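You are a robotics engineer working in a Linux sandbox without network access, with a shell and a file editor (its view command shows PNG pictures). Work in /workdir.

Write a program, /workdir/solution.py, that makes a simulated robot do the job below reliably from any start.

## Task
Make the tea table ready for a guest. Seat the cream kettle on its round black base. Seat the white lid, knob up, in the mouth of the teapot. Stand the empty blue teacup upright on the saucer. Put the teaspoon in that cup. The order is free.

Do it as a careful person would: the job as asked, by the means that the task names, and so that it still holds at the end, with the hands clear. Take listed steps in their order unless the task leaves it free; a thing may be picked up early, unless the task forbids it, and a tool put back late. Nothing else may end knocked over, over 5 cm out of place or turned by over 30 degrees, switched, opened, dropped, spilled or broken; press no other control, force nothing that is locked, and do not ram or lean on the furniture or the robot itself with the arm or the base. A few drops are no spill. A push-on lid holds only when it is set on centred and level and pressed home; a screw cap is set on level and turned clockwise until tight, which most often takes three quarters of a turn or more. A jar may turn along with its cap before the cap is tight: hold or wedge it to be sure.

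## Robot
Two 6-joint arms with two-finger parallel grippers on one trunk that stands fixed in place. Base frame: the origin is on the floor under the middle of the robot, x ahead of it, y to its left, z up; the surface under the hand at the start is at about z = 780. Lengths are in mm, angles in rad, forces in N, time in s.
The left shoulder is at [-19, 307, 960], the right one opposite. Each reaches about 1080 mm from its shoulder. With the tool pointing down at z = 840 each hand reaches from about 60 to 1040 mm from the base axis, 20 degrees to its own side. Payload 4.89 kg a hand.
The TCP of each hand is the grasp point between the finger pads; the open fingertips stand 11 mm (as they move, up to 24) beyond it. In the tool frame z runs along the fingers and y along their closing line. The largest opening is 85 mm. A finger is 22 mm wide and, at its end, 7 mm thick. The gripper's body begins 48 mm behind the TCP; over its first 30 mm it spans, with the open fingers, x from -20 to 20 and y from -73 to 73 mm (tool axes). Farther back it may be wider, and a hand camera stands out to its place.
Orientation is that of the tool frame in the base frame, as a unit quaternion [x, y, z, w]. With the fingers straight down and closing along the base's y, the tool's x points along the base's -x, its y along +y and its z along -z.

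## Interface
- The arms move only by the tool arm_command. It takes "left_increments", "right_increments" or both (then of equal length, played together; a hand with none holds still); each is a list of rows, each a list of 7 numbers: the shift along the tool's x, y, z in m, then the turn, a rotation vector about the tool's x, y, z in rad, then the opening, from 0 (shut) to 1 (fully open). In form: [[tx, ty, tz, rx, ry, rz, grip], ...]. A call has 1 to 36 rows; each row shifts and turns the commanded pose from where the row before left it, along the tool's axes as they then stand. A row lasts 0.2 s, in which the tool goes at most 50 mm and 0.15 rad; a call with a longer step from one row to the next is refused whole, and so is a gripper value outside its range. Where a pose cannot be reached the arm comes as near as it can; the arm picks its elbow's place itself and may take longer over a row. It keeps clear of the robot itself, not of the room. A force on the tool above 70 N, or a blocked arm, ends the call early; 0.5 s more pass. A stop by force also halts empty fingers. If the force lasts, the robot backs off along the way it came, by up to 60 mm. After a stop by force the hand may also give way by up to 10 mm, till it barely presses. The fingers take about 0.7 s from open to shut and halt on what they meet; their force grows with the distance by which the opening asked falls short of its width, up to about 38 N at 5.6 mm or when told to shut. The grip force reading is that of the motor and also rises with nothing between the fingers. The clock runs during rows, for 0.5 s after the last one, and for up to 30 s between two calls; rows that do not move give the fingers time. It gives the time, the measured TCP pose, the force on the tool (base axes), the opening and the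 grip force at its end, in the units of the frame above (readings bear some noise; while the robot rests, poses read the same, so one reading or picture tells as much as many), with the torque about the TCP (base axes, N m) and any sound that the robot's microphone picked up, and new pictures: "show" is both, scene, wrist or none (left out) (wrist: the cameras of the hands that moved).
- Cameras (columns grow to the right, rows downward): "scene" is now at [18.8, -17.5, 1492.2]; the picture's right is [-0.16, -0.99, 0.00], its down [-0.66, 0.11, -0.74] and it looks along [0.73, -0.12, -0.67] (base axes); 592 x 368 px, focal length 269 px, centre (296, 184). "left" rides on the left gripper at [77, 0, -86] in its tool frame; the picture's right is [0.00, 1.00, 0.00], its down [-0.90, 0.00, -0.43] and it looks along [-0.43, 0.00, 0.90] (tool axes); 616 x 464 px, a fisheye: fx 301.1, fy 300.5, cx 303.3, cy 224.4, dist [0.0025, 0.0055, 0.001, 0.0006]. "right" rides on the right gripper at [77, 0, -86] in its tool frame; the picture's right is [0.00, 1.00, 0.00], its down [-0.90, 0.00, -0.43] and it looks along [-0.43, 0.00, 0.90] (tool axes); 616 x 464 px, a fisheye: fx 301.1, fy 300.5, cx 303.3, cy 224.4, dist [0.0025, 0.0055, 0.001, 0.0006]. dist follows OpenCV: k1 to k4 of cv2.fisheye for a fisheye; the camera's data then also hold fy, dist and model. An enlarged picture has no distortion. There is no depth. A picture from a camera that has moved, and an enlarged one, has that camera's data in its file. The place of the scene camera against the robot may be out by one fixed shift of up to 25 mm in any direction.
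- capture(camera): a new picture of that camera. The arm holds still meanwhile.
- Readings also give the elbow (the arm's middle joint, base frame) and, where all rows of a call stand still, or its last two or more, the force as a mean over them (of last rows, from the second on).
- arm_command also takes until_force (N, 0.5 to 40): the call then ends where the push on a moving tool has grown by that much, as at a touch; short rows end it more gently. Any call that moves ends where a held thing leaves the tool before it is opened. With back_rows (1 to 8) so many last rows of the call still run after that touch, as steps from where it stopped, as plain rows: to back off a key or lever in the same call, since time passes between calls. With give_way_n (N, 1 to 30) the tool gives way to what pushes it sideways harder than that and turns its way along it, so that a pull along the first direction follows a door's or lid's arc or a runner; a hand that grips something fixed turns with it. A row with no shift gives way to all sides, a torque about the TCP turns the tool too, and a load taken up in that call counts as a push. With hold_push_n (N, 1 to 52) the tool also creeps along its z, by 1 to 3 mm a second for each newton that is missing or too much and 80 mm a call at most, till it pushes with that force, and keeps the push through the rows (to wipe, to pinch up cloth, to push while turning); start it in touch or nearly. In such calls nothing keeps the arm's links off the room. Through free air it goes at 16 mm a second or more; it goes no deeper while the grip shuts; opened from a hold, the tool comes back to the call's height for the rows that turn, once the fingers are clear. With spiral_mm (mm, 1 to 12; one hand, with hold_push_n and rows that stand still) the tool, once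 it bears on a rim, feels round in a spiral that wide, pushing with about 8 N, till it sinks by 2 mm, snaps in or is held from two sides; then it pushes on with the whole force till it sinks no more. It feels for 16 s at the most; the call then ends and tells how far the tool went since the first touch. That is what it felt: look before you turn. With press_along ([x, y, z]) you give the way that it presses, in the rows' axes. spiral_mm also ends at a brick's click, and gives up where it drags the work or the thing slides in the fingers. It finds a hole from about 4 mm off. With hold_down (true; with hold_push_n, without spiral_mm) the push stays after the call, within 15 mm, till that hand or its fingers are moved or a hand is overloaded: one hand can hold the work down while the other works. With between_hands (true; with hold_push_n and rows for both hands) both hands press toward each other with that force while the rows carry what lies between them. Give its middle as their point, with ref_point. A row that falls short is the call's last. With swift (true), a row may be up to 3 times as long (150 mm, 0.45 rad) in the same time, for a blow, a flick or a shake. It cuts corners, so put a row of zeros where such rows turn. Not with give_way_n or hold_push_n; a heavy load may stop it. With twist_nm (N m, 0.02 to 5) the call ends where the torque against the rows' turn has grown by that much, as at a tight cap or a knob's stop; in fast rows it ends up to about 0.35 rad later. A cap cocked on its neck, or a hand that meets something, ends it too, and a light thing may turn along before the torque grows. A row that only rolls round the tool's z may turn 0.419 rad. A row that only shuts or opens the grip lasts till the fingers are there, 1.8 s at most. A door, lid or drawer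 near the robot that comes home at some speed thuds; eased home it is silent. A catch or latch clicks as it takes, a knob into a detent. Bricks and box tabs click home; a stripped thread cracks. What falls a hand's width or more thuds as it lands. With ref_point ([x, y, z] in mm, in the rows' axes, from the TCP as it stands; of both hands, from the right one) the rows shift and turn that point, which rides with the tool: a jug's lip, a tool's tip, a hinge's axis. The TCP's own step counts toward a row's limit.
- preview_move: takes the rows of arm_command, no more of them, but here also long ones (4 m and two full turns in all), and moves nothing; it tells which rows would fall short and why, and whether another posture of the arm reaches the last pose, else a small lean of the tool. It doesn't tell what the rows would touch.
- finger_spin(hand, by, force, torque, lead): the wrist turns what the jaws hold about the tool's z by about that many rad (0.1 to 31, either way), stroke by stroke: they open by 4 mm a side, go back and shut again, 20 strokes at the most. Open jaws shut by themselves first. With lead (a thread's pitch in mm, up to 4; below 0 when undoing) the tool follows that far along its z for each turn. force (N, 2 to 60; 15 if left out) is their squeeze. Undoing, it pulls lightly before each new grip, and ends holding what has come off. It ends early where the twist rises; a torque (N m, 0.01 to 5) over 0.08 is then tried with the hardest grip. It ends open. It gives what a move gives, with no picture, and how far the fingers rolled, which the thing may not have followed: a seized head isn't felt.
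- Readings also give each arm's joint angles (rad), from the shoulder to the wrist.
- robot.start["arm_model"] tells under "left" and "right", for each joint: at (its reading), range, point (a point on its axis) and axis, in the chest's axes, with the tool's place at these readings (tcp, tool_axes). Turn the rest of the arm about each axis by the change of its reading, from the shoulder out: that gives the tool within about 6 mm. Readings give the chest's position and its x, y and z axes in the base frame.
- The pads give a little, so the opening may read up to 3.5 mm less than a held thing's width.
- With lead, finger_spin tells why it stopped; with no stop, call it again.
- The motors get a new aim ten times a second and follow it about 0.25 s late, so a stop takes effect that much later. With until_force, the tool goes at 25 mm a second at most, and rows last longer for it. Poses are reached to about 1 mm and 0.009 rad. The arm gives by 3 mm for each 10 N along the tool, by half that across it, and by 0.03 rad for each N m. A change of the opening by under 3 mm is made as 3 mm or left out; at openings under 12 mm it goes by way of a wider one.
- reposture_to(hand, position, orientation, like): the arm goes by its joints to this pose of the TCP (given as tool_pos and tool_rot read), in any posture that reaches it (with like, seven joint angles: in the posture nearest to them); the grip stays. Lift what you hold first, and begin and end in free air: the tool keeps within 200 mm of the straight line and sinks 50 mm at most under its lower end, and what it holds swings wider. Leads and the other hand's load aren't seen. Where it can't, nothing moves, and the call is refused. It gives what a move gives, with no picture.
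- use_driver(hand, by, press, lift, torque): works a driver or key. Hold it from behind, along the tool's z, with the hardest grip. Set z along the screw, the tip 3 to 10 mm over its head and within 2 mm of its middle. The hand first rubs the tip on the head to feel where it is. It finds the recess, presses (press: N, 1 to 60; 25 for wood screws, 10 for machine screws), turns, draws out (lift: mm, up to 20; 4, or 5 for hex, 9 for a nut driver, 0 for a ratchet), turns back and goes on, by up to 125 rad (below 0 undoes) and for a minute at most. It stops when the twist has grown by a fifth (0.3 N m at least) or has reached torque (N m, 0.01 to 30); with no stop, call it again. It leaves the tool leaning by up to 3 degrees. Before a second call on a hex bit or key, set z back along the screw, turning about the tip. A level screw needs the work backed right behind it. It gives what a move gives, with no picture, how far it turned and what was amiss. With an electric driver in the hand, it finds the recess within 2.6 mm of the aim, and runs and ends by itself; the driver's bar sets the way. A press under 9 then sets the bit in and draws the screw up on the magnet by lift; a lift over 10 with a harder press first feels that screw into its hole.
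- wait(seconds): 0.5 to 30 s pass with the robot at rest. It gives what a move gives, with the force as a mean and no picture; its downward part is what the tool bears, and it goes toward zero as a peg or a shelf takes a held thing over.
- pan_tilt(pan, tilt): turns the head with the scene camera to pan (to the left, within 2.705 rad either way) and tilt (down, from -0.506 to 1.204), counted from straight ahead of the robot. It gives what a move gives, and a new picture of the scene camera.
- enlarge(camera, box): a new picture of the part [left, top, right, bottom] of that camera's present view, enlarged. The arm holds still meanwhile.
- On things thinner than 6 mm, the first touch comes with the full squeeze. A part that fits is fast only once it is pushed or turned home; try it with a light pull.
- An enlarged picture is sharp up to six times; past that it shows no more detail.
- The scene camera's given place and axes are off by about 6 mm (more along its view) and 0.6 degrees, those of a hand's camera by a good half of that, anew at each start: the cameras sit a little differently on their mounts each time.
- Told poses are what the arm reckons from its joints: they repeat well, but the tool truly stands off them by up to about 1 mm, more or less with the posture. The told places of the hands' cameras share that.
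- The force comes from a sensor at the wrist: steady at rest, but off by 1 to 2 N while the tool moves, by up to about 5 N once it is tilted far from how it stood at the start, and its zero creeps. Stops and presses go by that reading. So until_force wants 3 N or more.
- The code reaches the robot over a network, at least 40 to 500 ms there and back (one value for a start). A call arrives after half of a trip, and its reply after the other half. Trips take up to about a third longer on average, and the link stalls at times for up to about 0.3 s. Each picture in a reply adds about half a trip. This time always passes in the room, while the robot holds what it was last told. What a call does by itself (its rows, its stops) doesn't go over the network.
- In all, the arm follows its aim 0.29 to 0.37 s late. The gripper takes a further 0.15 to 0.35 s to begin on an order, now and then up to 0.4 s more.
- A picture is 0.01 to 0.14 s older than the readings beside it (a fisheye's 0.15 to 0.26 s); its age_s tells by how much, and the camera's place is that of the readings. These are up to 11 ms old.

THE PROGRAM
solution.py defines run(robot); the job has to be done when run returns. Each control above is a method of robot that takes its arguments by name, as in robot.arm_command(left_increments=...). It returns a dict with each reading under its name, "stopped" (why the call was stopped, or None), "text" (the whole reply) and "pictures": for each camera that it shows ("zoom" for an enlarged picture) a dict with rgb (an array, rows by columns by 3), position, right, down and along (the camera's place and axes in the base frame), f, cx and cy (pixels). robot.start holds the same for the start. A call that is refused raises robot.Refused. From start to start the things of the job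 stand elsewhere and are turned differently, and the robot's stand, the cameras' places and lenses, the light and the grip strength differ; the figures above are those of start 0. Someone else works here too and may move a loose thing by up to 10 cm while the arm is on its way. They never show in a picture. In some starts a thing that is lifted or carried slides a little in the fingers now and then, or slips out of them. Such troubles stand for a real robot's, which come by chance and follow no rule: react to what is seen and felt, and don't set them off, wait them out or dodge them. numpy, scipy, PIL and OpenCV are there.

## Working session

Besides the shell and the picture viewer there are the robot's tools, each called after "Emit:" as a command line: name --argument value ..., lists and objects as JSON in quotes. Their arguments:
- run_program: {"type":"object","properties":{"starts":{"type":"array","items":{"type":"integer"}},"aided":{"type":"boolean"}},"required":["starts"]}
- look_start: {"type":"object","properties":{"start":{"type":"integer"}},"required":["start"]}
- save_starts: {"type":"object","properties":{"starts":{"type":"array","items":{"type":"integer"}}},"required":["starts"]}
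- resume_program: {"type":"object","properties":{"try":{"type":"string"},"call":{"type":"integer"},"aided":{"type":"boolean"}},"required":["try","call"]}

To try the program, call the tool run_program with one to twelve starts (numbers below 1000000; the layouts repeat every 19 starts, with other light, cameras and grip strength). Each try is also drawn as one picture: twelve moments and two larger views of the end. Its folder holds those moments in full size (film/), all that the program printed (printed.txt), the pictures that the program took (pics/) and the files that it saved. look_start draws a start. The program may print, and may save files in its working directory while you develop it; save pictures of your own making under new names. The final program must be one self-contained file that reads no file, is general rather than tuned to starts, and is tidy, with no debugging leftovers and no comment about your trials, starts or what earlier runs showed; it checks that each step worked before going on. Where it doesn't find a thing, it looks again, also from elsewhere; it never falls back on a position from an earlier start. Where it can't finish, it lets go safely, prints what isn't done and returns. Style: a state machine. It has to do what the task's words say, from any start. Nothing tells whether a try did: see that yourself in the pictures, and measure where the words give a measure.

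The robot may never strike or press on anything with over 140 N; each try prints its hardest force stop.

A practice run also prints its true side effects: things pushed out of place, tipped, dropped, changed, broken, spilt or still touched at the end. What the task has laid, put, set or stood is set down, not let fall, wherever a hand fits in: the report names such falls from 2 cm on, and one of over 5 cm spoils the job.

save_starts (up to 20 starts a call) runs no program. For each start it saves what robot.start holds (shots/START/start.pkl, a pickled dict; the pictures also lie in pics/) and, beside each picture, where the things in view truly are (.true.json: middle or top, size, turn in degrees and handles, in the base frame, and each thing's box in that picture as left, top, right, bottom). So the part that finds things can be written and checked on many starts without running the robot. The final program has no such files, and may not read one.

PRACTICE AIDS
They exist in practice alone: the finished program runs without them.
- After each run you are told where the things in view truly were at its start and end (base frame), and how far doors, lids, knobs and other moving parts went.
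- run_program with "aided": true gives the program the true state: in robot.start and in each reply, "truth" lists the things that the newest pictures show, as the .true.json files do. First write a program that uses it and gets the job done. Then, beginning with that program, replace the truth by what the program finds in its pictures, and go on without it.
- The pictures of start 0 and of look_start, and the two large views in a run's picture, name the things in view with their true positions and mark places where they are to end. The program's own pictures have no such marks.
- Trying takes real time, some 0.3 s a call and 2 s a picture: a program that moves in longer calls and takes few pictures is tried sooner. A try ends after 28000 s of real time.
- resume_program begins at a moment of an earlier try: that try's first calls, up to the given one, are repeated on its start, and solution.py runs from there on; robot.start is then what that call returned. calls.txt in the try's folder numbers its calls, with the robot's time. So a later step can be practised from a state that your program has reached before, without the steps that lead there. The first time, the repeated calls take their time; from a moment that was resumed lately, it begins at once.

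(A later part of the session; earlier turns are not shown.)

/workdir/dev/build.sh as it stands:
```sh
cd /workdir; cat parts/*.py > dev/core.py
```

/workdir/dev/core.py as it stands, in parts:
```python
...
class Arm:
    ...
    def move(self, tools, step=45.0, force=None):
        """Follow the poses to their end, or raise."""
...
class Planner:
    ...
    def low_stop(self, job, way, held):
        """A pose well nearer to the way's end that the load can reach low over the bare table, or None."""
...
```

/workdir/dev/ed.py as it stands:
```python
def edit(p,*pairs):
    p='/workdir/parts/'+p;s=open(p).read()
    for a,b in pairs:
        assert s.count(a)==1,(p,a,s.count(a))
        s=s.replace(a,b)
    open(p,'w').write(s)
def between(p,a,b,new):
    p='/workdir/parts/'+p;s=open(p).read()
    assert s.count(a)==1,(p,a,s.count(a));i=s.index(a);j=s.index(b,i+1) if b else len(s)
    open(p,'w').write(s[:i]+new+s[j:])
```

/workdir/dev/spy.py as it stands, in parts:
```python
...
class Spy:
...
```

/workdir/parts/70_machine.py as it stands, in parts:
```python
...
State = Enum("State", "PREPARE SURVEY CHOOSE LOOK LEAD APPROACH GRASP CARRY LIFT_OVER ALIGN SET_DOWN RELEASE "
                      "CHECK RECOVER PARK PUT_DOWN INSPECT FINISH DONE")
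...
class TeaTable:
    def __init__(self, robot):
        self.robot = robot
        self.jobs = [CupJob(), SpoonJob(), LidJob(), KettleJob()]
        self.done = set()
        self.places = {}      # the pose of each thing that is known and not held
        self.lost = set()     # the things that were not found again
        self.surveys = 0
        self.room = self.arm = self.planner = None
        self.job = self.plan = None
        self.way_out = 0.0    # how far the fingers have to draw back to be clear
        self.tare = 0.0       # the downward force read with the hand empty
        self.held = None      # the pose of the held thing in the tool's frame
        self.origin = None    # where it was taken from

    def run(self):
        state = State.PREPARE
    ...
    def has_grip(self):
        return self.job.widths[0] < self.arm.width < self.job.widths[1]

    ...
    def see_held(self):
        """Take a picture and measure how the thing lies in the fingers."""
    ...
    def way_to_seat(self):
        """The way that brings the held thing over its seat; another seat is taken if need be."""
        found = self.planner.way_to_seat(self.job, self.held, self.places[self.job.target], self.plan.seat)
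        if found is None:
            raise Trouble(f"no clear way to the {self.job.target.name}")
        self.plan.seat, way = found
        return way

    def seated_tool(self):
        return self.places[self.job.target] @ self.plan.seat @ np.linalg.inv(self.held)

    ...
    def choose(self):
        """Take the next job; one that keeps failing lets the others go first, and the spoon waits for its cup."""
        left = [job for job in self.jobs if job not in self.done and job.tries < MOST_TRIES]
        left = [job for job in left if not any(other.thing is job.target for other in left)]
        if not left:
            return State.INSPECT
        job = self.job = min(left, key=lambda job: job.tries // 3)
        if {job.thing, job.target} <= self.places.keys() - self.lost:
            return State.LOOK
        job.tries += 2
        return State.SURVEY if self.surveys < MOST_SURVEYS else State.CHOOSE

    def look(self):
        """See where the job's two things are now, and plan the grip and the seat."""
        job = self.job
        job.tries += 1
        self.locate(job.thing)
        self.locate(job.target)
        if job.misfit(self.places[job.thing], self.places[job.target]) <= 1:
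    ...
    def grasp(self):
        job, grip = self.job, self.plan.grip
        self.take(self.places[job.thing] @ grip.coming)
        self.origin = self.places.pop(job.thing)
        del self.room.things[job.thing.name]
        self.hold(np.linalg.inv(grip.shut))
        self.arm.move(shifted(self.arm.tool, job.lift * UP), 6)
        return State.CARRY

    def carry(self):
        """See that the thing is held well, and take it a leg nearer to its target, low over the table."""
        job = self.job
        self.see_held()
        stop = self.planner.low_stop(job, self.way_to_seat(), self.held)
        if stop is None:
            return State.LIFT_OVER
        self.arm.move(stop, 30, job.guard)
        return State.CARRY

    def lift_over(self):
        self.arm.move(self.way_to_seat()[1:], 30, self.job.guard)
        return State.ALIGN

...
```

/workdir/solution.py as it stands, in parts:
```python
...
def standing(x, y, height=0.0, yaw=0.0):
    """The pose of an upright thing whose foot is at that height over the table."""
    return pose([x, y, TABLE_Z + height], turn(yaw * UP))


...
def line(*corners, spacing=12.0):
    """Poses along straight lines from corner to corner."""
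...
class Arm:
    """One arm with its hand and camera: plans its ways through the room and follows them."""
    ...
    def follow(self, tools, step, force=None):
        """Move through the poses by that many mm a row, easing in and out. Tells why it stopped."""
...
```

Emit:
run_program --starts '[315,316,322,323,324,325,326,327]'

```text
start 315: the program ran to its end; ended at 329 s after 166 calls; force stops 0; side effects: none; picture: runs/035_start315/film.png
truly, at the start (base frame, mm): kettle middle [983.0, -530.0, 938.0], turned 168.0 degrees; kettle base middle [1138.0, -337.0, 851.0], turned 51.0 degrees; teapot lid middle [901.0, -277.0, 860.0], turned 13.0 degrees; teapot middle [930.0, -61.0, 899.0], turned -45.0 degrees; floral teacup middle [752.0, -329.0, 868.0], turned 8.0 degrees; floral saucer middle [489.0, -47.0, 849.0], turned 67.0 degrees; teaspoon middle [820.0, -139.0, 847.0], turned 167.0 degrees; floral teacup middle [627.0, 104.0, 868.0], turned 45.0 degrees; milk jug middle [733.0, 181.0, 890.0], turned 45.0 degrees
truly, at the end (base frame, mm): kettle middle [1107.0, -329.0, 954.0], turned 165.0 degrees; kettle base middle [1138.0, -337.0, 851.0], turned 51.0 degrees; teapot lid middle [933.0, -63.0, 969.0], turned 13.0 degrees; teapot middle [930.0, -61.0, 899.0], turned -45.0 degrees; floral teacup middle [500.0, -44.0, 873.0], turned 15.0 degrees; floral saucer middle [489.0, -47.0, 849.0], turned 67.0 degrees; teaspoon middle [517.0, -64.0, 896.0], turned 152.0 degrees; floral teacup middle [916.0, -637.0, 1448.0], turned -136.0 degrees; floral teacup middle [627.0, 104.0, 868.0], turned 45.0 degrees; tea tin middle [805.0, -745.0, 1471.0], turned -134.0 degrees
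truly, parts that move: kettle lid turns from 0 (shut) to 82 (open) degrees: -0 at the start, -0 to -0 on the way, -0 at the end; kettle switch turns from 0 (shut) to 14 (open) degrees: -0 at the start, -0 to -0 on the way, 0 at the end; Q key slides from 0 (shut) to 6 (open) mm: -0 at the start, -0 to -0 on the way, -0 at the end; A key slides from 0 (shut) to 6 (open) mm: -0 at the start, -0 to -0 on the way, -0 at the end

start 316: the program ran to its end; ended at 390 s after 208 calls; force stops 0; side effects: none; picture: runs/035_start316/film.png
truly, at the start (base frame, mm): kettle middle [904.0, -597.0, 938.0], turned 45.0 degrees; kettle base middle [1018.0, -351.0, 851.0], turned 117.0 degrees; teapot lid middle [776.0, -509.0, 860.0], turned 144.0 degrees; teapot middle [889.0, -37.0, 899.0], turned 129.0 degrees; floral teacup middle [598.0, -346.0, 868.0], turned -54.0 degrees; floral saucer middle [486.0, -202.0, 849.0], turned 122.0 degrees; teaspoon middle [834.0, -237.0, 847.0], turned -133.0 degrees; floral teacup middle [511.0, -12.0, 868.0], turned 45.0 degrees; milk jug middle [617.0, 65.0, 890.0], turned 45.0 degrees; Q key middle [419.0, -654.0, 841.0], slid to -0.0 (shut 0.0, open 6.0); W key middle [404.0, -669.0, 841.0], slid to -0.0 (shut 0.0, open 6.0); A key middle [397.0, -644.0, 833.0], slid to -0.0 (shut 0.0, open 6.0); E key middle [389.0, -684.0, 841.0], slid to -0.0 (shut 0.0, open 6.0); S key middle [382.0, -658.0, 833.0], slid to -0.0 (shut 0.0, open 6.0); Z key middle [375.0, -633.0, 825.0], slid to -0.0 (shut 0.0, open 6.0); D key middle [368.0, -673.0, 833.0], slid to -0.0 (shut 0.0, open 6.0)
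truly, at the end (base frame, mm): kettle middle [988.0, -342.0, 954.0], turned 164.0 degrees; kettle base middle [1018.0, -351.0, 851.0], turned 117.0 degrees; teapot lid middle [886.0, -34.0, 969.0], turned 157.0 degrees; teapot middle [889.0, -37.0, 899.0], turned 129.0 degrees; floral teacup middle [492.0, -210.0, 873.0], turned -50.0 degrees; floral saucer middle [486.0, -202.0, 849.0], turned 122.0 degrees; teaspoon middle [510.0, -179.0, 896.0], turned -140.0 degrees; floral teacup middle [916.0, -637.0, 1448.0], turned -136.0 degrees; milk jug middle [617.0, 65.0, 890.0], turned 45.0 degrees; kettle lid middle [1015.0, -350.0, 1055.0], turned to -0.0 degrees (shut 0.0, open 82.0); tea tin middle [805.0, -745.0, 1471.0], turned -134.0 degrees; floral teacup middle [511.0, -12.0, 868.0], turned 45.0 degrees
truly, parts that move: Q key slides from 0 (shut) to 6 (open) mm: -0 at the start, -0 to -0 on the way, -0 at the end; W key slides from 0 (shut) to 6 (open) mm: -0 at the start, -0 to -0 on the way, -0 at the end; A key slides from 0 (shut) to 6 (open) mm: -0 at the start, -0 to -0 on the way, -0 at the end; E key slides from 0 (shut) to 6 (open) mm: -0 at the start, -0 to -0 on the way, -0 at the end; S key slides from 0 (shut) to 6 (open) mm: -0 at the start, -0 to -0 on the way, -0 at the end; Z key slides from 0 (shut) to 6 (open) mm: -0 at the start, -0 to -0 on the way, -0 at the end; D key slides from 0 (shut) to 6 (open) mm: -0 at the start, -0 to -0 on the way, -0 at the end; R key slides from 0 (shut) to 6 (open) mm: -0 at the start, -0 to -0 on the way, -0 at the end

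start 322: the program ran to its end; ended at 349 s after 171 calls; force stops 0; side effects: none; picture: runs/035_start322/film.png
truly, at the start (base frame, mm): kettle middle [889.0, -574.0, 938.0], turned 156.0 degrees; kettle base middle [1044.0, -338.0, 851.0], turned -166.0 degrees; teapot lid middle [839.0, -218.0, 860.0], turned 64.0 degrees; teapot middle [885.0, -8.0, 899.0], turned 137.0 degrees; floral teacup middle [796.0, -387.0, 868.0], turned 136.0 degrees; floral saucer middle [503.0, -84.0, 849.0], turned 57.0 degrees; teaspoon middle [771.0, -163.0, 847.0], turned 45.0 degrees; floral teacup middle [595.0, 72.0, 868.0], turned 45.0 degrees; milk jug middle [701.0, 149.0, 890.0], turned 45.0 degrees; kettle lid middle [914.0, -586.0, 1039.0], turned to -0.0 degrees (shut 0.0, open 82.0); Q key middle [419.0, -654.0, 841.0], slid to -0.0 (shut 0.0, open 6.0); W key middle [404.0, -669.0, 841.0], slid to -0.0 (shut 0.0, open 6.0); A key middle [397.0, -644.0, 833.0], slid to -0.0 (shut 0.0, open 6.0); E key middle [389.0, -684.0, 841.0], slid to -0.0 (shut 0.0, open 6.0); S key middle [382.0, -658.0, 833.0], slid to -0.0 (shut 0.0, open 6.0); Z key middle [375.0, -633.0, 825.0], slid to -0.0 (shut 0.0, open 6.0)
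truly, at the end (base frame, mm): kettle middle [1016.0, -323.0, 954.0], turned 150.0 degrees; kettle base middle [1044.0, -338.0, 851.0], turned -166.0 degrees; teapot lid middle [882.0, -6.0, 969.0], turned 63.0 degrees; teapot middle [885.0, -8.0, 899.0], turned 137.0 degrees; floral teacup middle [493.0, -70.0, 873.0], turned 133.0 degrees; floral saucer middle [503.0, -84.0, 849.0], turned 57.0 degrees; teaspoon middle [479.0, -103.0, 896.0], turned 47.0 degrees; floral teacup middle [916.0, -637.0, 1448.0], turned -136.0 degrees; floral teacup middle [595.0, 72.0, 868.0], turned 45.0 degrees; tea tin middle [805.0, -745.0, 1471.0], turned -134.0 degrees; milk jug middle [701.0, 149.0, 890.0], turned 45.0 degrees
truly, parts that move: kettle lid turns from 0 (shut) to 82 (open) degrees: -0 at the start, -0 to -0 on the way, -0 at the end; Q key slides from 0 (shut) to 6 (open) mm: -0 at the start, -0 to -0 on the way, -0 at the end; W key slides from 0 (shut) to 6 (open) mm: -0 at the start, -0 to -0 on the way, -0 at the end; A key slides from 0 (shut) to 6 (open) mm: -0 at the start, -0 to -0 on the way, -0 at the end; E key slides from 0 (shut) to 6 (open) mm: -0 at the start, -0 to -0 on the way, -0 at the end; S key slides from 0 (shut) to 6 (open) mm: -0 at the start, -0 to -0 on the way, -0 at the end; Z key slides from 0 (shut) to 6 (open) mm: -0 at the start, -0 to -0 on the way, -0 at the end; kettle switch turns from 0 (shut) to 14 (open) degrees: -0 at the start, -0 to -0 on the way, 0 at the end

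start 323: the program ran to its end; ended at 384 s after 186 calls; force stops 0; side effects: none; picture: runs/035_start323/film.png
truly, at the start (base frame, mm): kettle middle [961.0, -580.0, 938.0], turned 59.0 degrees; kettle base middle [1123.0, -340.0, 851.0], turned -91.0 degrees; teapot lid middle [724.0, -190.0, 860.0], turned 145.0 degrees; teapot middle [899.0, -72.0, 899.0], turned 112.0 degrees; floral teacup middle [767.0, -470.0, 868.0], turned -118.0 degrees; floral saucer middle [433.0, -113.0, 849.0], turned -110.0 degrees; teaspoon middle [644.0, -374.0, 847.0], turned 79.0 degrees; floral teacup middle [572.0, 49.0, 868.0], turned 45.0 degrees; Q key middle [419.0, -654.0, 841.0], slid to -0.0 (shut 0.0, open 6.0); milk jug middle [678.0, 126.0, 890.0], turned 45.0 degrees; A key middle [397.0, -644.0, 833.0], slid to -0.0 (shut 0.0, open 6.0); Z key middle [375.0, -633.0, 825.0], slid to -0.0 (shut 0.0, open 6.0); W key middle [404.0, -669.0, 841.0], slid to -0.0 (shut 0.0, open 6.0); S key middle [382.0, -658.0, 833.0], slid to -0.0 (shut 0.0, open 6.0); X key middle [360.0, -648.0, 825.0], slid to -0.0 (shut 0.0, open 6.0); E key middle [389.0, -684.0, 841.0], slid to -0.0 (shut 0.0, open 6.0)
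truly, at the end (base frame, mm): kettle middle [1091.0, -329.0, 954.0], turned 165.0 degrees; kettle base middle [1123.0, -340.0, 851.0], turned -91.0 degrees; teapot lid middle [900.0, -67.0, 969.0], turned 154.0 degrees; teapot middle [899.0, -72.0, 899.0], turned 112.0 degrees; floral teacup middle [428.0, -124.0, 873.0], turned -107.0 degrees; floral saucer middle [433.0, -113.0, 849.0], turned -110.0 degrees; teaspoon middle [446.0, -143.0, 896.0], turned 116.0 degrees; floral teacup middle [916.0, -637.0, 1448.0], turned -136.0 degrees; floral teacup middle [572.0, 49.0, 868.0], turned 45.0 degrees; tea tin middle [805.0, -745.0, 1471.0], turned -134.0 degrees; milk jug middle [678.0, 126.0, 890.0], turned 45.0 degrees
truly, parts that move: Q key slides from 0 (shut) to 6 (open) mm: -0 at the start, -0 to -0 on the way, -0 at the end; A key slides from 0 (shut) to 6 (open) mm: -0 at the start, -0 to -0 on the way, -0 at the end; Z key slides from 0 (shut) to 6 (open) mm: -0 at the start, -0 to -0 on the way, -0 at the end; W key slides from 0 (shut) to 6 (open) mm: -0 at the start, -0 to -0 on the way, -0 at the end; S key slides from 0 (shut) to 6 (open) mm: -0 at the start, -0 to -0 on the way, -0 at the end; X key slides from 0 (shut) to 6 (open) mm: -0 at the start, -0 to -0 on the way, -0 at the end; E key slides from 0 (shut) to 6 (open) mm: -0 at the start, -0 to -0 on the way, -0 at the end; D key slides from 0 (shut) to 6 (open) mm: -0 at the start, -0 to -0 on the way, -0 at the end

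start 324: the program ran to its end; ended at 417 s after 199 calls; force stops 0; side effects: none; picture: runs/035_start324/film.png
truly, at the start (base frame, mm): kettle middle [935.0, -606.0, 938.0], turned -115.0 degrees; kettle base middle [1021.0, -284.0, 851.0], turned -164.0 degrees; teapot lid middle [802.0, -395.0, 860.0], turned 116.0 degrees; teapot middle [780.0, 26.0, 899.0], turned -60.0 degrees; floral teacup middle [663.0, -334.0, 868.0], turned -46.0 degrees; floral saucer middle [467.0, -165.0, 849.0], turned 105.0 degrees; teaspoon middle [723.0, -206.0, 847.0], turned 131.0 degrees; floral teacup middle [510.0, 73.0, 868.0], turned 45.0 degrees; milk jug middle [615.0, 150.0, 890.0], turned 45.0 degrees; kettle lid middle [947.0, -581.0, 1039.0], turned to -0.0 degrees (shut 0.0, open 82.0); Q key middle [419.0, -654.0, 841.0], slid to -0.0 (shut 0.0, open 6.0); kettle switch middle [837.0, -586.0, 862.0], turned to -0.0 degrees (shut 0.0, open 14.0); A key middle [397.0, -643.0, 833.0], slid to -0.0 (shut 0.0, open 6.0); W key middle [404.0, -669.0, 841.0], slid to -0.0 (shut 0.0, open 6.0); Z key middle [375.0, -633.0, 825.0], slid to -0.0 (shut 0.0, open 6.0); S key middle [383.0, -658.0, 833.0], slid to -0.0 (shut 0.0, open 6.0)
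truly, at the end (base frame, mm): kettle middle [989.0, -286.0, 954.0], turned -179.0 degrees; kettle base middle [1021.0, -284.0, 851.0], turned -164.0 degrees; teapot lid middle [783.0, 21.0, 969.0], turned 110.0 degrees; teapot middle [780.0, 26.0, 899.0], turned -60.0 degrees; floral teacup middle [476.0, -172.0, 873.0], turned -32.0 degrees; floral saucer middle [467.0, -165.0, 849.0], turned 104.0 degrees; teaspoon middle [499.0, -161.0, 896.0], turned -169.0 degrees; floral teacup middle [510.0, 73.0, 868.0], turned 45.0 degrees; milk jug middle [615.0, 150.0, 890.0], turned 45.0 degrees; floral teacup middle [916.0, -637.0, 1448.0], turned -136.0 degrees; tea tin middle [805.0, -745.0, 1471.0], turned -134.0 degrees; kettle lid middle [1017.0, -286.0, 1055.0], turned to -0.0 degrees (shut 0.0, open 82.0)
truly, parts that move: kettle lid turns from 0 (shut) to 82 (open) degrees: -0 at the start, -0 to -0 on the way, -0 at the end; Q key slides from 0 (shut) to 6 (open) mm: -0 at the start, -0 to -0 on the way, -0 at the end; kettle switch turns from 0 (shut) to 14 (open) degrees: -0 at the start, -0 to -0 on the way, 0 at the end; A key slides from 0 (shut) to 6 (open) mm: -0 at the start, -0 to -0 on the way, -0 at the end; W key slides from 0 (shut) to 6 (open) mm: -0 at the start, -0 to -0 on the way, -0 at the end; Z key slides from 0 (shut) to 6 (open) mm: -0 at the start, -0 to -0 on the way, -0 at the end; S key slides from 0 (shut) to 6 (open) mm: -0 at the start, -0 to -0 on the way, -0 at the end

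start 325: the program ran to its end; ended at 341 s after 202 calls; force stops 0; side effects: none; picture: runs/035_start325/film.png
truly, at the start (base frame, mm): kettle middle [913.0, -587.0, 938.0], turned 45.0 degrees; kettle base middle [1085.0, -294.0, 851.0], turned 27.0 degrees; teapot lid middle [853.0, -427.0, 860.0], turned -159.0 degrees; teapot middle [927.0, -116.0, 899.0], turned -144.0 degrees; floral teacup middle [667.0, -358.0, 868.0], turned -136.0 degrees; floral saucer middle [547.0, -185.0, 849.0], turned 49.0 degrees; teaspoon middle [735.0, -284.0, 847.0], turned 146.0 degrees; floral teacup middle [520.0, -3.0, 868.0], turned 45.0 degrees; milk jug middle [626.0, 74.0, 890.0], turned 45.0 degrees; Q key middle [419.0, -654.0, 841.0], slid to -0.0 (shut 0.0, open 6.0); A key middle [397.0, -644.0, 833.0], slid to -0.0 (shut 0.0, open 6.0); Z key middle [375.0, -633.0, 825.0], slid to -0.0 (shut 0.0, open 6.0); W key middle [404.0, -669.0, 841.0], slid to -0.0 (shut 0.0, open 6.0); S key middle [382.0, -658.0, 833.0], slid to -0.0 (shut 0.0, open 6.0); X key middle [360.0, -648.0, 825.0], slid to -0.0 (shut 0.0, open 6.0); E key middle [389.0, -684.0, 841.0], slid to -0.0 (shut 0.0, open 6.0)
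truly, at the end (base frame, mm): kettle middle [1054.0, -302.0, 954.0], turned -165.0 degrees; kettle base middle [1085.0, -294.0, 851.0], turned 27.0 degrees; teapot lid middle [925.0, -118.0, 969.0], turned -154.0 degrees; teapot middle [927.0, -116.0, 899.0], turned -144.0 degrees; floral teacup middle [537.0, -194.0, 873.0], turned -140.0 degrees; floral saucer middle [547.0, -185.0, 849.0], turned 49.0 degrees; teaspoon middle [575.0, -204.0, 896.0], turned 148.0 degrees; floral teacup middle [916.0, -637.0, 1448.0], turned -136.0 degrees; milk jug middle [626.0, 74.0, 890.0], turned 45.0 degrees; tea tin middle [805.0, -745.0, 1471.0], turned -134.0 degrees; floral teacup middle [520.0, -3.0, 868.0], turned 45.0 degrees
truly, parts that move: Q key slides from 0 (shut) to 6 (open) mm: -0 at the start, -0 to -0 on the way, -0 at the end; A key slides from 0 (shut) to 6 (open) mm: -0 at the start, -0 to -0 on the way, -0 at the end; Z key slides from 0 (shut) to 6 (open) mm: -0 at the start, -0 to -0 on the way, -0 at the end; W key slides from 0 (shut) to 6 (open) mm: -0 at the start, -0 to -0 on the way, -0 at the end; S key slides from 0 (shut) to 6 (open) mm: -0 at the start, -0 to -0 on the way, -0 at the end; X key slides from 0 (shut) to 6 (open) mm: -0 at the start, -0 to -0 on the way, -0 at the end; E key slides from 0 (shut) to 6 (open) mm: -0 at the start, -0 to -0 on the way, -0 at the end; D key slides from 0 (shut) to 6 (open) mm: -0 at the start, -0 to -0 on the way, -0 at the end
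grasp: the fingers missed the cup

start 326: the program ran to its end; ended at 348 s after 198 calls; force stops 0; side effects: none; picture: runs/035_start326/film.png
truly, at the start (base frame, mm): kettle middle [889.0, -516.0, 938.0], turned -156.0 degrees; kettle base middle [1137.0, -368.0, 851.0], turned 53.0 degrees; teapot lid middle [809.0, -267.0, 860.0], turned -120.0 degrees; teapot middle [956.0, -156.0, 899.0], turned 154.0 degrees; floral teacup middle [675.0, -346.0, 868.0], turned 26.0 degrees; floral saucer middle [530.0, -233.0, 849.0], turned 78.0 degrees; teaspoon middle [706.0, -86.0, 847.0], turned -33.0 degrees; floral teacup middle [582.0, 59.0, 868.0], turned 45.0 degrees; milk jug middle [688.0, 136.0, 890.0], turned 45.0 degrees; Q key middle [419.0, -654.0, 841.0], slid to -0.0 (shut 0.0, open 6.0); A key middle [397.0, -643.0, 833.0], slid to -0.0 (shut 0.0, open 6.0); W key middle [404.0, -669.0, 841.0], slid to -0.0 (shut 0.0, open 6.0); Z key middle [375.0, -633.0, 825.0], slid to -0.0 (shut 0.0, open 6.0); S key middle [383.0, -658.0, 833.0], slid to -0.0 (shut 0.0, open 6.0); E key middle [390.0, -684.0, 841.0], slid to -0.0 (shut 0.0, open 6.0); X key middle [361.0, -648.0, 825.0], slid to -0.0 (shut 0.0, open 6.0)
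truly, at the end (base frame, mm): kettle middle [1106.0, -360.0, 954.0], turned 165.0 degrees; kettle base middle [1137.0, -368.0, 851.0], turned 53.0 degrees; teapot lid middle [953.0, -154.0, 969.0], turned -116.0 degrees; teapot middle [956.0, -156.0, 899.0], turned 154.0 degrees; floral teacup middle [540.0, -228.0, 873.0], turned 28.0 degrees; floral saucer middle [530.0, -233.0, 849.0], turned 78.0 degrees; teaspoon middle [501.0, -215.0, 897.0], turned -26.0 degrees; floral teacup middle [916.0, -637.0, 1448.0], turned -136.0 degrees; floral teacup middle [582.0, 59.0, 868.0], turned 45.0 degrees; tea tin middle [805.0, -745.0, 1471.0], turned -134.0 degrees; milk jug middle [688.0, 136.0, 890.0], turned 45.0 degrees
truly, parts that move: Q key slides from 0 (shut) to 6 (open) mm: -0 at the start, -0 to -0 on the way, -0 at the end; A key slides from 0 (shut) to 6 (open) mm: -0 at the start, -0 to -0 on the way, -0 at the end; W key slides from 0 (shut) to 6 (open) mm: -0 at the start, -0 to -0 on the way, -0 at the end; Z key slides from 0 (shut) to 6 (open) mm: -0 at the start, -0 to -0 on the way, -0 at the end; S key slides from 0 (shut) to 6 (open) mm: -0 at the start, -0 to -0 on the way, -0 at the end; E key slides from 0 (shut) to 6 (open) mm: -0 at the start, -0 to -0 on the way, -0 at the end; X key slides from 0 (shut) to 6 (open) mm: -0 at the start, -0 to -0 on the way, -0 at the end; D key slides from 0 (shut) to 6 (open) mm: -0 at the start, -0 to -0 on the way, -0 at the end
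grasp: the fingers missed the spoon

start 327: the program ran to its end; ended at 708 s after 309 calls; force stops 0; side effects: none; picture: runs/035_start327/film.png
truly, at the start (base frame, mm): kettle middle [978.0, -524.0, 938.0], turned -158.0 degrees; kettle base middle [1076.0, -267.0, 851.0], turned -147.0 degrees; teapot lid middle [735.0, -238.0, 860.0], turned 130.0 degrees; teapot middle [806.0, -12.0, 899.0], turned -90.0 degrees; floral teacup middle [665.0, -390.0, 868.0], turned -11.0 degrees; floral saucer middle [567.0, -182.0, 849.0], turned -172.0 degrees; teaspoon middle [843.0, -371.0, 847.0], turned -26.0 degrees; floral teacup middle [611.0, 88.0, 868.0], turned 45.0 degrees; Q key middle [419.0, -654.0, 841.0], slid to -0.0 (shut 0.0, open 6.0); W key middle [404.0, -669.0, 841.0], slid to -0.0 (shut 0.0, open 6.0); A key middle [397.0, -643.0, 833.0], slid to -0.0 (shut 0.0, open 6.0); milk jug middle [717.0, 166.0, 890.0], turned 45.0 degrees; E key middle [390.0, -684.0, 841.0], slid to -0.0 (shut 0.0, open 6.0); S key middle [383.0, -658.0, 833.0], slid to -0.0 (shut 0.0, open 6.0); Z key middle [375.0, -633.0, 825.0], slid to -0.0 (shut 0.0, open 6.0); D key middle [368.0, -673.0, 833.0], slid to -0.0 (shut 0.0, open 6.0)
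truly, at the end (base frame, mm): kettle middle [1043.0, -268.0, 954.0], turned -180.0 degrees; kettle base middle [1076.0, -267.0, 851.0], turned -147.0 degrees; teapot lid middle [807.0, -15.0, 969.0], turned 129.0 degrees; teapot middle [806.0, -12.0, 899.0], turned -90.0 degrees; floral teacup middle [574.0, -182.0, 873.0], turned -11.0 degrees; floral saucer middle [567.0, -182.0, 849.0], turned -172.0 degrees; teaspoon middle [533.0, -165.0, 897.0], turned -27.0 degrees; floral teacup middle [916.0, -637.0, 1448.0], turned -136.0 degrees; floral teacup middle [611.0, 88.0, 868.0], turned 45.0 degrees; tea tin middle [805.0, -745.0, 1471.0], turned -134.0 degrees
truly, parts that move: Q key slides from 0 (shut) to 6 (open) mm: -0 at the start, -0 to -0 on the way, -0 at the end; W key slides from 0 (shut) to 6 (open) mm: -0 at the start, -0 to -0 on the way, -0 at the end; A key slides from 0 (shut) to 6 (open) mm: -0 at the start, -0 to -0 on the way, -0 at the end; E key slides from 0 (shut) to 6 (open) mm: -0 at the start, -0 to -0 on the way, -0 at the end; S key slides from 0 (shut) to 6 (open) mm: -0 at the start, -0 to -0 on the way, -0 at the end; Z key slides from 0 (shut) to 6 (open) mm: -0 at the start, -0 to -0 on the way, -0 at the end; D key slides from 0 (shut) to 6 (open) mm: -0 at the start, -0 to -0 on the way, -0 at the end; R key slides from 0 (shut) to 6 (open) mm: -0 at the start, -0 to -0 on the way, -0 at the end
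carry: a move was cut short (stopped in row 6 (right hand): the held thing left the tool; the commanded pose is now the measured one)
lift_over: a move was cut short (stopped in row 7 (right hand): the force on the tool changed by as much as was asked; the commanded pose now lies on the row's line, as far along as the tool got)
carry: the kettle has slid in the fingers
carry: the kettle is not seen in the fingers
```

```bash
cd /workdir; ls runs/035_start327; grep -n -i "stop" runs/035_start327/calls.txt | head -20; sed -n 1,5p runs/035_start327/calls.txt | cut -c1-200
```

```text
calls.txt
film
film.png
pics
printed.txt
solution.py
1 3.0 s arm_command
2 7.1 s arm_command
3 8.5 s wait
4 9.0 s enlarge
5 13.3 s arm_command
```

View /workdir/runs/035_start327/film.png

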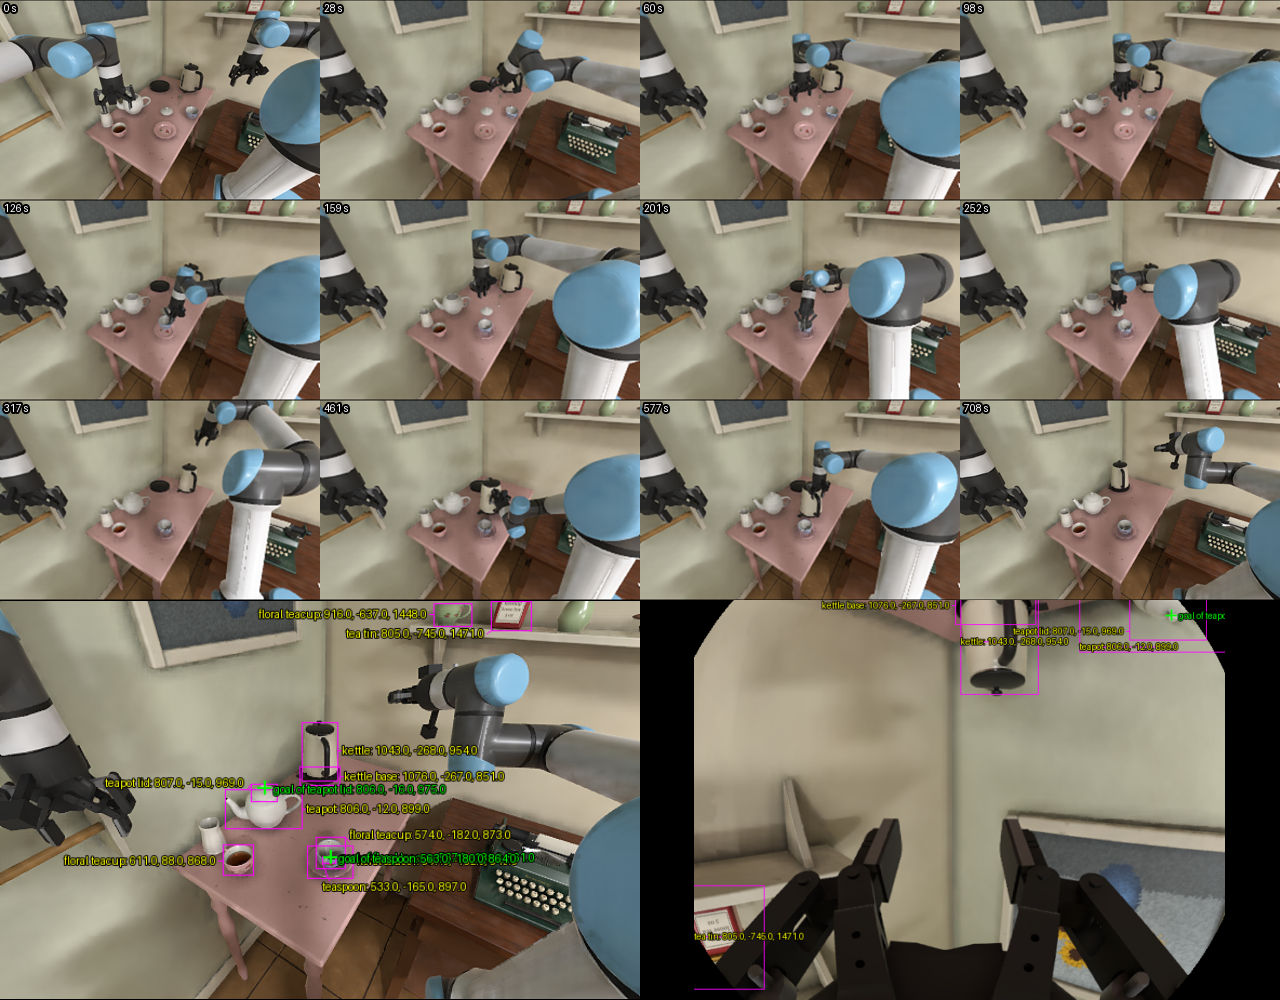

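```bash
cd /workdir; for d in runs/023* runs/029* runs/030* runs/035*; do echo "$(basename $d): $(cut -c1-95 $d/printed.txt | sed 's/a move was cut short (stopped in//' | tr '\n' '|' | cut -c1-420)"; done; grep -h "^lift_over: \|^carry: a move" runs/0[12]*/log.txt | cut -c1-100 | sed 's/row [0-9]*//' | sort | uniq -c
```

```text
023_start107: set_down: the spoon is not seen in the fingers|
023_start110: grasp: the kettle has left the fingers|
023_start112: set_down: the cup did not come down to its seat|align: the cup is not seen in the fingers|grasp:  row 7 (right hand): the held thing left the tool; the c|grasp:  row 7 (right hand): the held thing left the tool; the c|
023_start113: grasp: the fingers missed the cup|grasp: the fingers missed the spoon|grasp: the fingers missed the spoon|grasp: the fingers missed the spoon|
023_start115: grasp:  row 7 (right hand): the held thing left the tool; the c|carry:  row 3 (right hand): the force on the tool changed by as|
029_start300: 
029_start301: turn: the fingers caught on something as they left|grasp: the fingers missed the spoon|grasp: the fingers missed the spoon|
029_start302: carry: the kettle is not seen in the fingers|
029_start303: carry: the kettle is not seen in the fingers|
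029_start304: 
029_start305: grasp: the fingers met something on their way|
029_start306: grasp: the fingers missed the cup|
029_start307: set_down: the lid did not come down to its seat|
029_start308: grasp: the fingers missed the cup|carry:  row 4 (right hand): the force on the tool changed by as|lift_over:  row 2 (right hand): the force on the tool changed b|
029_start309: set_down: the cup has slid in the fingers|
030_start310: 
030_start311: 
030_start312: grasp: the fingers missed the cup|grasp:  row 7 (right hand): the held thing left the tool; the c|carry:  row 3 (right hand): the force on the tool changed by as|
030_start313: 
030_start314: 
030_start315: grasp: the fingers missed the spoon|look: no grip on the spoon is within reach|look: no grip on the spoon is within reach|look: no grip on the spoon is within reach|look: no grip on the spoon is within reach|look: no grip on the spoon is within reach|look: no grip on the spoon is within reach|look: no grip on the spoon is within reach|look: no grip on the spoon is within reach|look: no grip on the spoon is within rea
030_start316: grasp: the fingers missed the spoon|grasp: the fingers missed the spoon|grasp: the fingers missed the spoon|look: no grip on the spoon is within reach|look: no grip on the spoon is within reach|look: no grip on the spoon is within reach|look: no grip on the spoon is within reach|look: no grip on the spoon is within reach|look: no grip on the spoon is within reach|look: no grip on the spoon is within reach|look: no gr
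030_start317: 
030_start318: grasp: the fingers missed the spoon|grasp: the fingers missed the lid|
030_start319: carry: the kettle has slid in the fingers|
030_start320: grasp: the fingers missed the cup|turn: the fingers caught on something as they left|
030_start321: lift_over:  row 8 (right hand): the force on the tool changed b|
035_start315: 
035_start316: 
035_start322: 
035_start323: 
035_start324: 
035_start325: grasp: the fingers missed the cup|
035_start326: grasp: the fingers missed the spoon|
035_start327: carry:  row 6 (right hand): the held thing left the tool; the c|lift_over:  row 7 (right hand): the force on the tool changed b|carry: the kettle has slid in the fingers|carry: the kettle is not seen in the fingers|
      1 carry: a move was cut short (stopped in  (left hand): the held thing left the tool; the command
      3 carry: a move was cut short (stopped in  (right hand): the held thing left the tool; the comman
      1 lift_over: a move was cut short (stopped in  (right hand): the force on the tool changed by as 
      1 lift_over: a move was cut short (stopped in  (right hand): the held thing left the tool; the co
     13 lift_over: dropped on purpose
```

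```bash
cd /workdir; sed -n 176,182p runs/034_start316/calls.txt; cat > dev/halttest.py <<'E'
import sys; sys.path.insert(0,'/workdir/dev')
from spy import *
def run(robot):
    spy=Spy(robot);spy.trace=True
    arm=Arm(spy,'right',None);arm.opening=0.0
    held=np.linalg.inv(arm.tool)@standing(837.2,-428.4,43,np.radians(160))
    end=standing(1016.8,-352.7,42,np.radians(165))@np.linalg.inv(held)
    way=line(arm.tool,end,spacing=16)
    for t in way[1:]:
        arm.follow(t[None],5,6)
E
cp dev/halttest.py solution.py
```

```text
176 327.4 s arm_command
177 328.6 s wait
178 328.7 s enlarge
179 336.3 s arm_command
180 337.4 s wait
181 337.6 s enlarge
182 350.7 s arm_command
```

Emit:
resume_program --try "034_start316" --call 177 --aided true

```text
start 316: the program ran to its end; ended at 348 s after 12 calls; force stops 0; side effects: kettle is still touched; picture: runs/036_start316/film.png
truly, at the start (base frame, mm): kettle middle [904.0, -597.0, 938.0], turned 45.0 degrees; kettle base middle [1018.0, -351.0, 851.0], turned 117.0 degrees; teapot lid middle [776.0, -509.0, 860.0], turned 144.0 degrees; teapot middle [889.0, -37.0, 899.0], turned 129.0 degrees; floral teacup middle [598.0, -346.0, 868.0], turned -54.0 degrees; floral saucer middle [486.0, -202.0, 849.0], turned 122.0 degrees; teaspoon middle [834.0, -237.0, 847.0], turned -133.0 degrees; floral teacup middle [511.0, -12.0, 868.0], turned 45.0 degrees; milk jug middle [617.0, 65.0, 890.0], turned 45.0 degrees; Q key middle [419.0, -654.0, 841.0], slid to -0.0 (shut 0.0, open 6.0); W key middle [404.0, -669.0, 841.0], slid to -0.0 (shut 0.0, open 6.0); A key middle [397.0, -644.0, 833.0], slid to -0.0 (shut 0.0, open 6.0); E key middle [389.0, -684.0, 841.0], slid to -0.0 (shut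 0.0, open 6.0); S key middle [382.0, -658.0, 833.0], slid to -0.0 (shut 0.0, open 6.0); Z key middle [375.0, -633.0, 825.0], slid to -0.0 (shut 0.0, open 6.0); D key middle [368.0, -673.0, 833.0], slid to -0.0 (shut 0.0, open 6.0)
truly, at the end (base frame, mm): kettle middle [988.0, -341.0, 982.0], turned 165.0 degrees; kettle base middle [1018.0, -351.0, 851.0], turned 117.0 degrees; teapot lid middle [886.0, -34.0, 969.0], turned 152.0 degrees; teapot middle [889.0, -37.0, 899.0], turned 129.0 degrees; floral teacup middle [494.0, -210.0, 873.0], turned -47.0 degrees; floral saucer middle [486.0, -202.0, 849.0], turned 122.0 degrees; teaspoon middle [507.0, -176.0, 896.0], turned -131.0 degrees; kettle lid middle [1013.0, -348.0, 1083.0], turned to -0.0 degrees (shut 0.0, open 82.0); kettle switch middle [990.0, -243.0, 905.0], turned to 0.0 degrees (shut 0.0, open 14.0); milk jug middle [617.0, 65.0, 890.0], turned 45.0 degrees; floral teacup middle [511.0, -12.0, 868.0], turned 45.0 degrees
truly, parts that move: Q key slides from 0 (shut) to 6 (open) mm: -0 at the start, -0 to -0 on the way, -0 at the end; W key slides from 0 (shut) to 6 (open) mm: -0 at the start, -0 to -0 on the way, -0 at the end; A key slides from 0 (shut) to 6 (open) mm: -0 at the start, -0 to -0 on the way, -0 at the end; E key slides from 0 (shut) to 6 (open) mm: -0 at the start, -0 to -0 on the way, -0 at the end; S key slides from 0 (shut) to 6 (open) mm: -0 at the start, -0 to -0 on the way, -0 at the end; Z key slides from 0 (shut) to 6 (open) mm: -0 at the start, -0 to -0 on the way, -0 at the end; D key slides from 0 (shut) to 6 (open) mm: -0 at the start, -0 to -0 on the way, -0 at the end; R key slides from 0 (shut) to 6 (open) mm: -0 at the start, -0 to -0 on the way, -0 at the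 end
     #1 [ 767.6 -390.1 1036.5] [  0.9   0.7 -13.6] [ 0.4  0.9 -0.1] 22.8 TRUE(nose down) [ 849.9 -419.2] z41 yaw160 tilt1.1
     #2 [ 781.8 -384.6 1036.7] [  0.6   0.9 -13. ] [ 0.4  0.9 -0.1] 22.8 TRUE(nose down) [ 864.9 -413.2] z42 yaw160 tilt1.1
     #3 [ 797.7 -379.2 1036.1] [  0.    1.6 -12.7] [ 0.4  1.  -0.1] 22.8 TRUE(nose down) [ 880.5 -406.8] z42 yaw161 tilt0.8
     #4 [ 811.9 -373.4 1037. ] [  0.5   0.8 -13. ] [ 0.4  1.  -0. ] 22.8 TRUE(nose down) [ 895.1 -400.7] z42 yaw161 tilt1.1
     #5 [ 826.8 -367.2 1036.3] [  0.6   0.3 -12.4] [0.4 1.1 0. ] 22.8 TRUE(nose down) [ 910.2 -393.2] z41 yaw162 tilt1.1
     #6 [ 841.  -361.7 1037.1] [  0.6   1.2 -13.2] [ 0.3  0.9 -0.1] 22.8 TRUE(nose down) [ 924.7 -387.3] z42 yaw162 tilt0.8
     #7 [ 856.5 -356.6 1036.3] [  0.1   1.3 -12.8] [ 0.4  1.  -0.1] 22.8 TRUE(nose down) [ 940.1 -382.5] z42 yaw162 tilt0.5
     #8 [ 870.1 -350.  1036.2] [  0.4   1.  -13.1] [ 0.3  1.  -0.1] 22.8 TRUE(nose down) [ 953.9 -374.5] z42 yaw163 tilt1.3
     #9 [ 886.2 -345.  1036.2] [  0.3   1.3 -12.8] [ 0.4  1.  -0.1] 22.8 TRUE(nose down) [ 969.9 -369.5] z42 yaw163 tilt1.3
     #10 stopped: stopped in row 4 (right hand):  [[0.9, 1.5, -13.4]]
     #10 [ 895.4 -340.6 1036.5] [  0.9   1.5 -13.4] [ 0.4  0.9 -0.1] 22.4 TRUE(nose down) [ 981.1 -364.1] z44 yaw164 tilt1.3
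     #11 [ 914.2 -333.9 1035.7] [  0.9   1.3 -12.9] [ 0.4  1.1 -0.1] 22.4 TRUE(nose down) [1000.1 -357.1] z43 yaw164 tilt1.3
     #12 [ 930.1 -327.5 1036.4] [  0.2   1.4 -12.6] [ 0.3  1.1 -0.1] 22.4 TRUE(nose down) [1016.7 -348.7] z43 yaw165 tilt1.1
```

```bash
cd /workdir; PYTHONPATH=dev python - <<'E'
from ed import *
edit('70_machine.py',
("""        self.origin = None    # where it was taken from
""","""        self.origin = None    # where it was taken from
        self.halts = 0        # how often it has been halted on its way
"""),
("""    def seated_tool(self):
""","""    def bear(self, tools):
        \"\"\"Carry the held thing through the poses; tells whether it got there. A first halt may be a mere slide.\"\"\"
        try:
            self.arm.move(tools, 30, self.job.guard)
        except Trouble:
            self.halts += 1
            if self.halts > 1 or not self.has_grip():
                raise
            return False
        return True

    def seated_tool(self):
"""),
("""        self.origin = self.places.pop(job.thing)
""","""        self.origin, self.halts = self.places.pop(job.thing), 0
"""),
("""        job = self.job
        self.see_held()
        stop = self.planner.low_stop(job, self.way_to_seat(), self.held)
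        if stop is None:
            return State.LIFT_OVER
        self.arm.move(stop, 30, job.guard)
        return State.CARRY

    def lift_over(self):
        self.arm.move(self.way_to_seat()[1:], 30, self.job.guard)
        return State.ALIGN
""","""        self.see_held()
        stop = self.planner.low_stop(self.job, self.way_to_seat(), self.held)
        if stop is None:
            return State.LIFT_OVER
        self.bear(stop)
        return State.CARRY

    def lift_over(self):
        return State.ALIGN if self.bear(self.way_to_seat()[1:]) else State.CARRY
"""))
E
sh dev/build.sh; cat dev/spoontest2.py; cat dev/plain.py; cat runs/030_start315/calls.txt | sed -n 55,100p | tr '\n' ';'; echo; cat runs/030_start316/calls.txt | sed -n 55,125p | tr '\n' ';'
```

```text
import sys,pickle,types; sys.path.insert(0,'/workdir/dev')
from spy import *
from ds import true_pose
def spoontests(robot,tests,shot=13):
    out=sys.stdout;sys.stdout=open('log.txt','w',buffering=1)
    spy=Spy(robot);spy.start=pickle.load(open(f'/workdir/shots/{shot}/start.pkl','rb'))
    arm=Arm(spy,'right',Room(Table(798,-220,-np.pi/4)));arm.rest();arm.opening=30
    def S():
        spy.enlarge(camera='right',box=[100,0,510,310]);return TRUTH[SPOON][1]
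    t=S();home=standing(720,-250,0,np.radians(20))
    try:
      for kind,*a in tests:
        P=true_pose(t);P[2,3]=840;t0=t
        if kind=='g':
            along,tipz,side,lean,roll=a
            tool=P@aimed(np.array([along,side,tipz+11*abs(np.sin(lean))]),tool_axes(0,lean,roll),7)
            arm.opening=30;arm.move(shifted(tool,30*UP),20);left=arm.feel(tool,4,6)
            if not left: arm.settle(tool)
            arm.set_opening(0);w=arm.width;F=arm.reading('contact_force')
            st=arm.follow(shifted(arm.tool,25*UP)[None],6);arm.rest();t1=S();w1=arm.width
            Q=np.linalg.inv(P)@true_pose(t1)
            if w1>1.5:
                goal=home@np.linalg.inv(P)@shifted(tool,0.5*UP)
                arm.move(shifted(goal,20*UP),20);arm.feel(goal,5,5)
            arm.set_opening(30);arm.move(shifted(arm.tool,35*UP),20);arm.rest();t=S()
            print(f'== grip {a}: left {left:.0f} tilt0 {t0["tilt"]} w {w:.1f}->{w1:.1f} F {F} {"LEFT" if st else ""} held tilt {t1["tilt"]} z {np.array(t1["foot_top_z"])-840} yaw {np.degrees(yaw_of(Q)):.0f} after tilt {t["tilt"]}')
        else:
            along,az,lean,roll,deeper,way=a
            axes=tool_axes(az,lean,roll);c=np.array([(x,y,0) for x in (-11,11) for y in (-7,7)])@axes.T;low=c[c[:,2]<c[:,2].min()+1].mean(0)
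            tool=P@aimed(np.array([along,0,0])-low,axes,0)
            arm.opening=0;arm.move(shifted(tool,35*UP),20);arm.move(shifted(tool,18*UP),20);F0=arm.reading('contact_force');left=arm.feel(tool,1.2,3.5);F1=arm.reading('contact_force')
            way=P[:3,:3]@[*way,0];start=shifted(arm.tool,-deeper*UP);rest=arm.feel(np.array([start,shifted(start,way)]),5,15);F2=arm.reading('contact_force')
            arm.move(shifted(arm.tool,35*UP),10);arm.rest();t=S();Q=np.linalg.inv(P)@true_pose(t)
            print(f'== drag {a}: touch at {left:.1f} rest {rest:.0f} F {F1-F0} {F2-F0} point moved {apply(Q,[along,0,0])-[along,0,0]} yaw {np.degrees(yaw_of(Q)):.0f} tilt {t["tilt"]}')
    except Exception:
        import traceback;traceback.print_exc(file=sys.stdout)
    sys.stdout.close();sys.stdout=out
"""pictures of an unaided run: pics,table=loadplain(run)"""
import sys,glob,json; sys.path.insert(0,'/workdir/dev')
from ds import *
from spy import ps
CAM=np.column_stack([[0,1,0],np.cross(CAMERA_ALONG,[0,1,0]),CAMERA_ALONG])
def rd(f,opening=85):
    d={k:(np.array(v) if isinstance(v,list) else v) for k,v in json.load(open(f[:-3]+'json')).items()};d['rgb']=cv2.imread(f)[...,::-1].copy()
    R=np.column_stack([d[a] for a in ('right','down','along')])@CAM.T
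    return Picture(d,None if 'scene' in f else pose(d['position']-R@CAMERA_AT,R),opening)
def loadplain(run):
    d='/workdir/runs/'+run
    calls=[int(l.split()[0]) for l in open(d+'/calls.txt') if 'enlarge' in l]
    files=dict(zip(calls,sorted(glob.glob(d+'/pics/*zoom.png'),key=lambda f:int(f.split('/')[-1].split('_')[0]))))
    table=find_table([rd(f'{d}/pics/000_{c}.png') for c in ('scene','left','right')])
    S=[rd(files[n]) for n in calls[:7]]
    for p in S: p.balance(table)
    err=calibrate(S,table)
    for p in S: p.correct(err)
    table=find_table(S)
    def mk(n,opening=30):
        p=rd(files[n],opening);p.correct(err);p.balance(table);return p
    return S,mk,table,calls
55 105.5 s enlarge;56 108.5 s arm_command;57 109.8 s wait;58 110.1 s enlarge;59 113.2 s arm_command;60 114.5 s wait;61 114.8 s enlarge;62 117.3 s arm_command;63 120.5 s arm_command;64 121.8 s wait;65 122.1 s enlarge;66 126.5 s arm_command;67 127.7 s arm_command;68 128.9 s arm_command;69 130.9 s arm_command;70 132.9 s arm_command;71 136.5 s arm_command;72 138.9 s arm_command;73 140.2 s wait;74 140.5 s enlarge;75 143.6 s arm_command;76 144.9 s wait;77 145.2 s enlarge;78 149.2 s arm_command;79 150.5 s wait;80 150.8 s enlarge;81 153.9 s arm_command;82 155.2 s wait;83 155.5 s enlarge;84 160.4 s arm_command;85 161.7 s wait;86 162.0 s enlarge;87 164.9 s arm_command;88 166.2 s wait;89 166.5 s enlarge;90 169.2 s arm_command;91 172.1 s arm_command;92 173.4 s wait;93 173.7 s enlarge;94 178.2 s arm_command;95 179.4 s arm_command;96 180.6 s arm_command;97 182.4 s arm_command;98 184.8 s arm_command;99 186.1 s wait;100 186.4 s enlarge;
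55 94.3 s wait;56 94.5 s enlarge;57 97.5 s arm_command;58 98.7 s wait;59 98.8 s enlarge;60 100.8 s arm_command;61 104.0 s arm_command;62 105.1 s wait;63 105.2 s enlarge;64 109.4 s arm_command;65 111.2 s arm_command;66 113.1 s arm_command;67 116.5 s arm_command;68 118.7 s arm_command;69 119.8 s wait;70 120.0 s enlarge;71 123.0 s arm_command;72 124.2 s wait;73 124.3 s enlarge;74 126.2 s arm_command;75 129.4 s arm_command;76 130.6 s wait;77 130.7 s enlarge;78 134.7 s arm_command;79 135.7 s arm_command;80 136.7 s arm_command;81 138.5 s arm_command;82 140.1 s arm_command;83 143.3 s arm_command;84 145.3 s arm_command;85 146.5 s wait;86 146.6 s enlarge;87 149.9 s arm_command;88 151.0 s wait;89 151.2 s enlarge;90 153.0 s arm_command;91 156.5 s arm_command;92 157.6 s wait;93 157.8 s enlarge;94 161.7 s arm_command;95 162.8 s arm_command;96 163.8 s arm_command;97 165.4 s arm_command;98 167.0 s arm_command;99 170.2 s arm_command;100 173.2 s arm_command;101 174.3 s wait;102 174.4 s enlarge;103 178.1 s arm_command;104 179.2 s wait;105 179.3 s enlarge;106 182.0 s arm_command;107 185.6 s arm_command;108 186.7 s wait;109 186.9 s enlarge;110 191.1 s arm_command;111 192.9 s arm_command;112 195.1 s arm_command;113 196.2 s wait;114 196.4 s enlarge;115 199.9 s arm_command;116 201.1 s wait;117 201.2 s enlarge;118 204.6 s arm_command;119 205.7 s wait;120 205.9 s enlarge;121 207.0 s arm_command;122 208.8 s arm_command;123 209.8 s arm_command;124 210.8 s arm_command;125 214.2 s arm_command;
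```

Emit:
save_starts --starts '[315,316]'

```text
shots/315: start.pkl, pics/000_scene.true.json, pics/000_right.true.json, pics/000_left.true.json
shots/316: start.pkl, pics/000_scene.true.json, pics/000_right.true.json, pics/000_left.true.json
```

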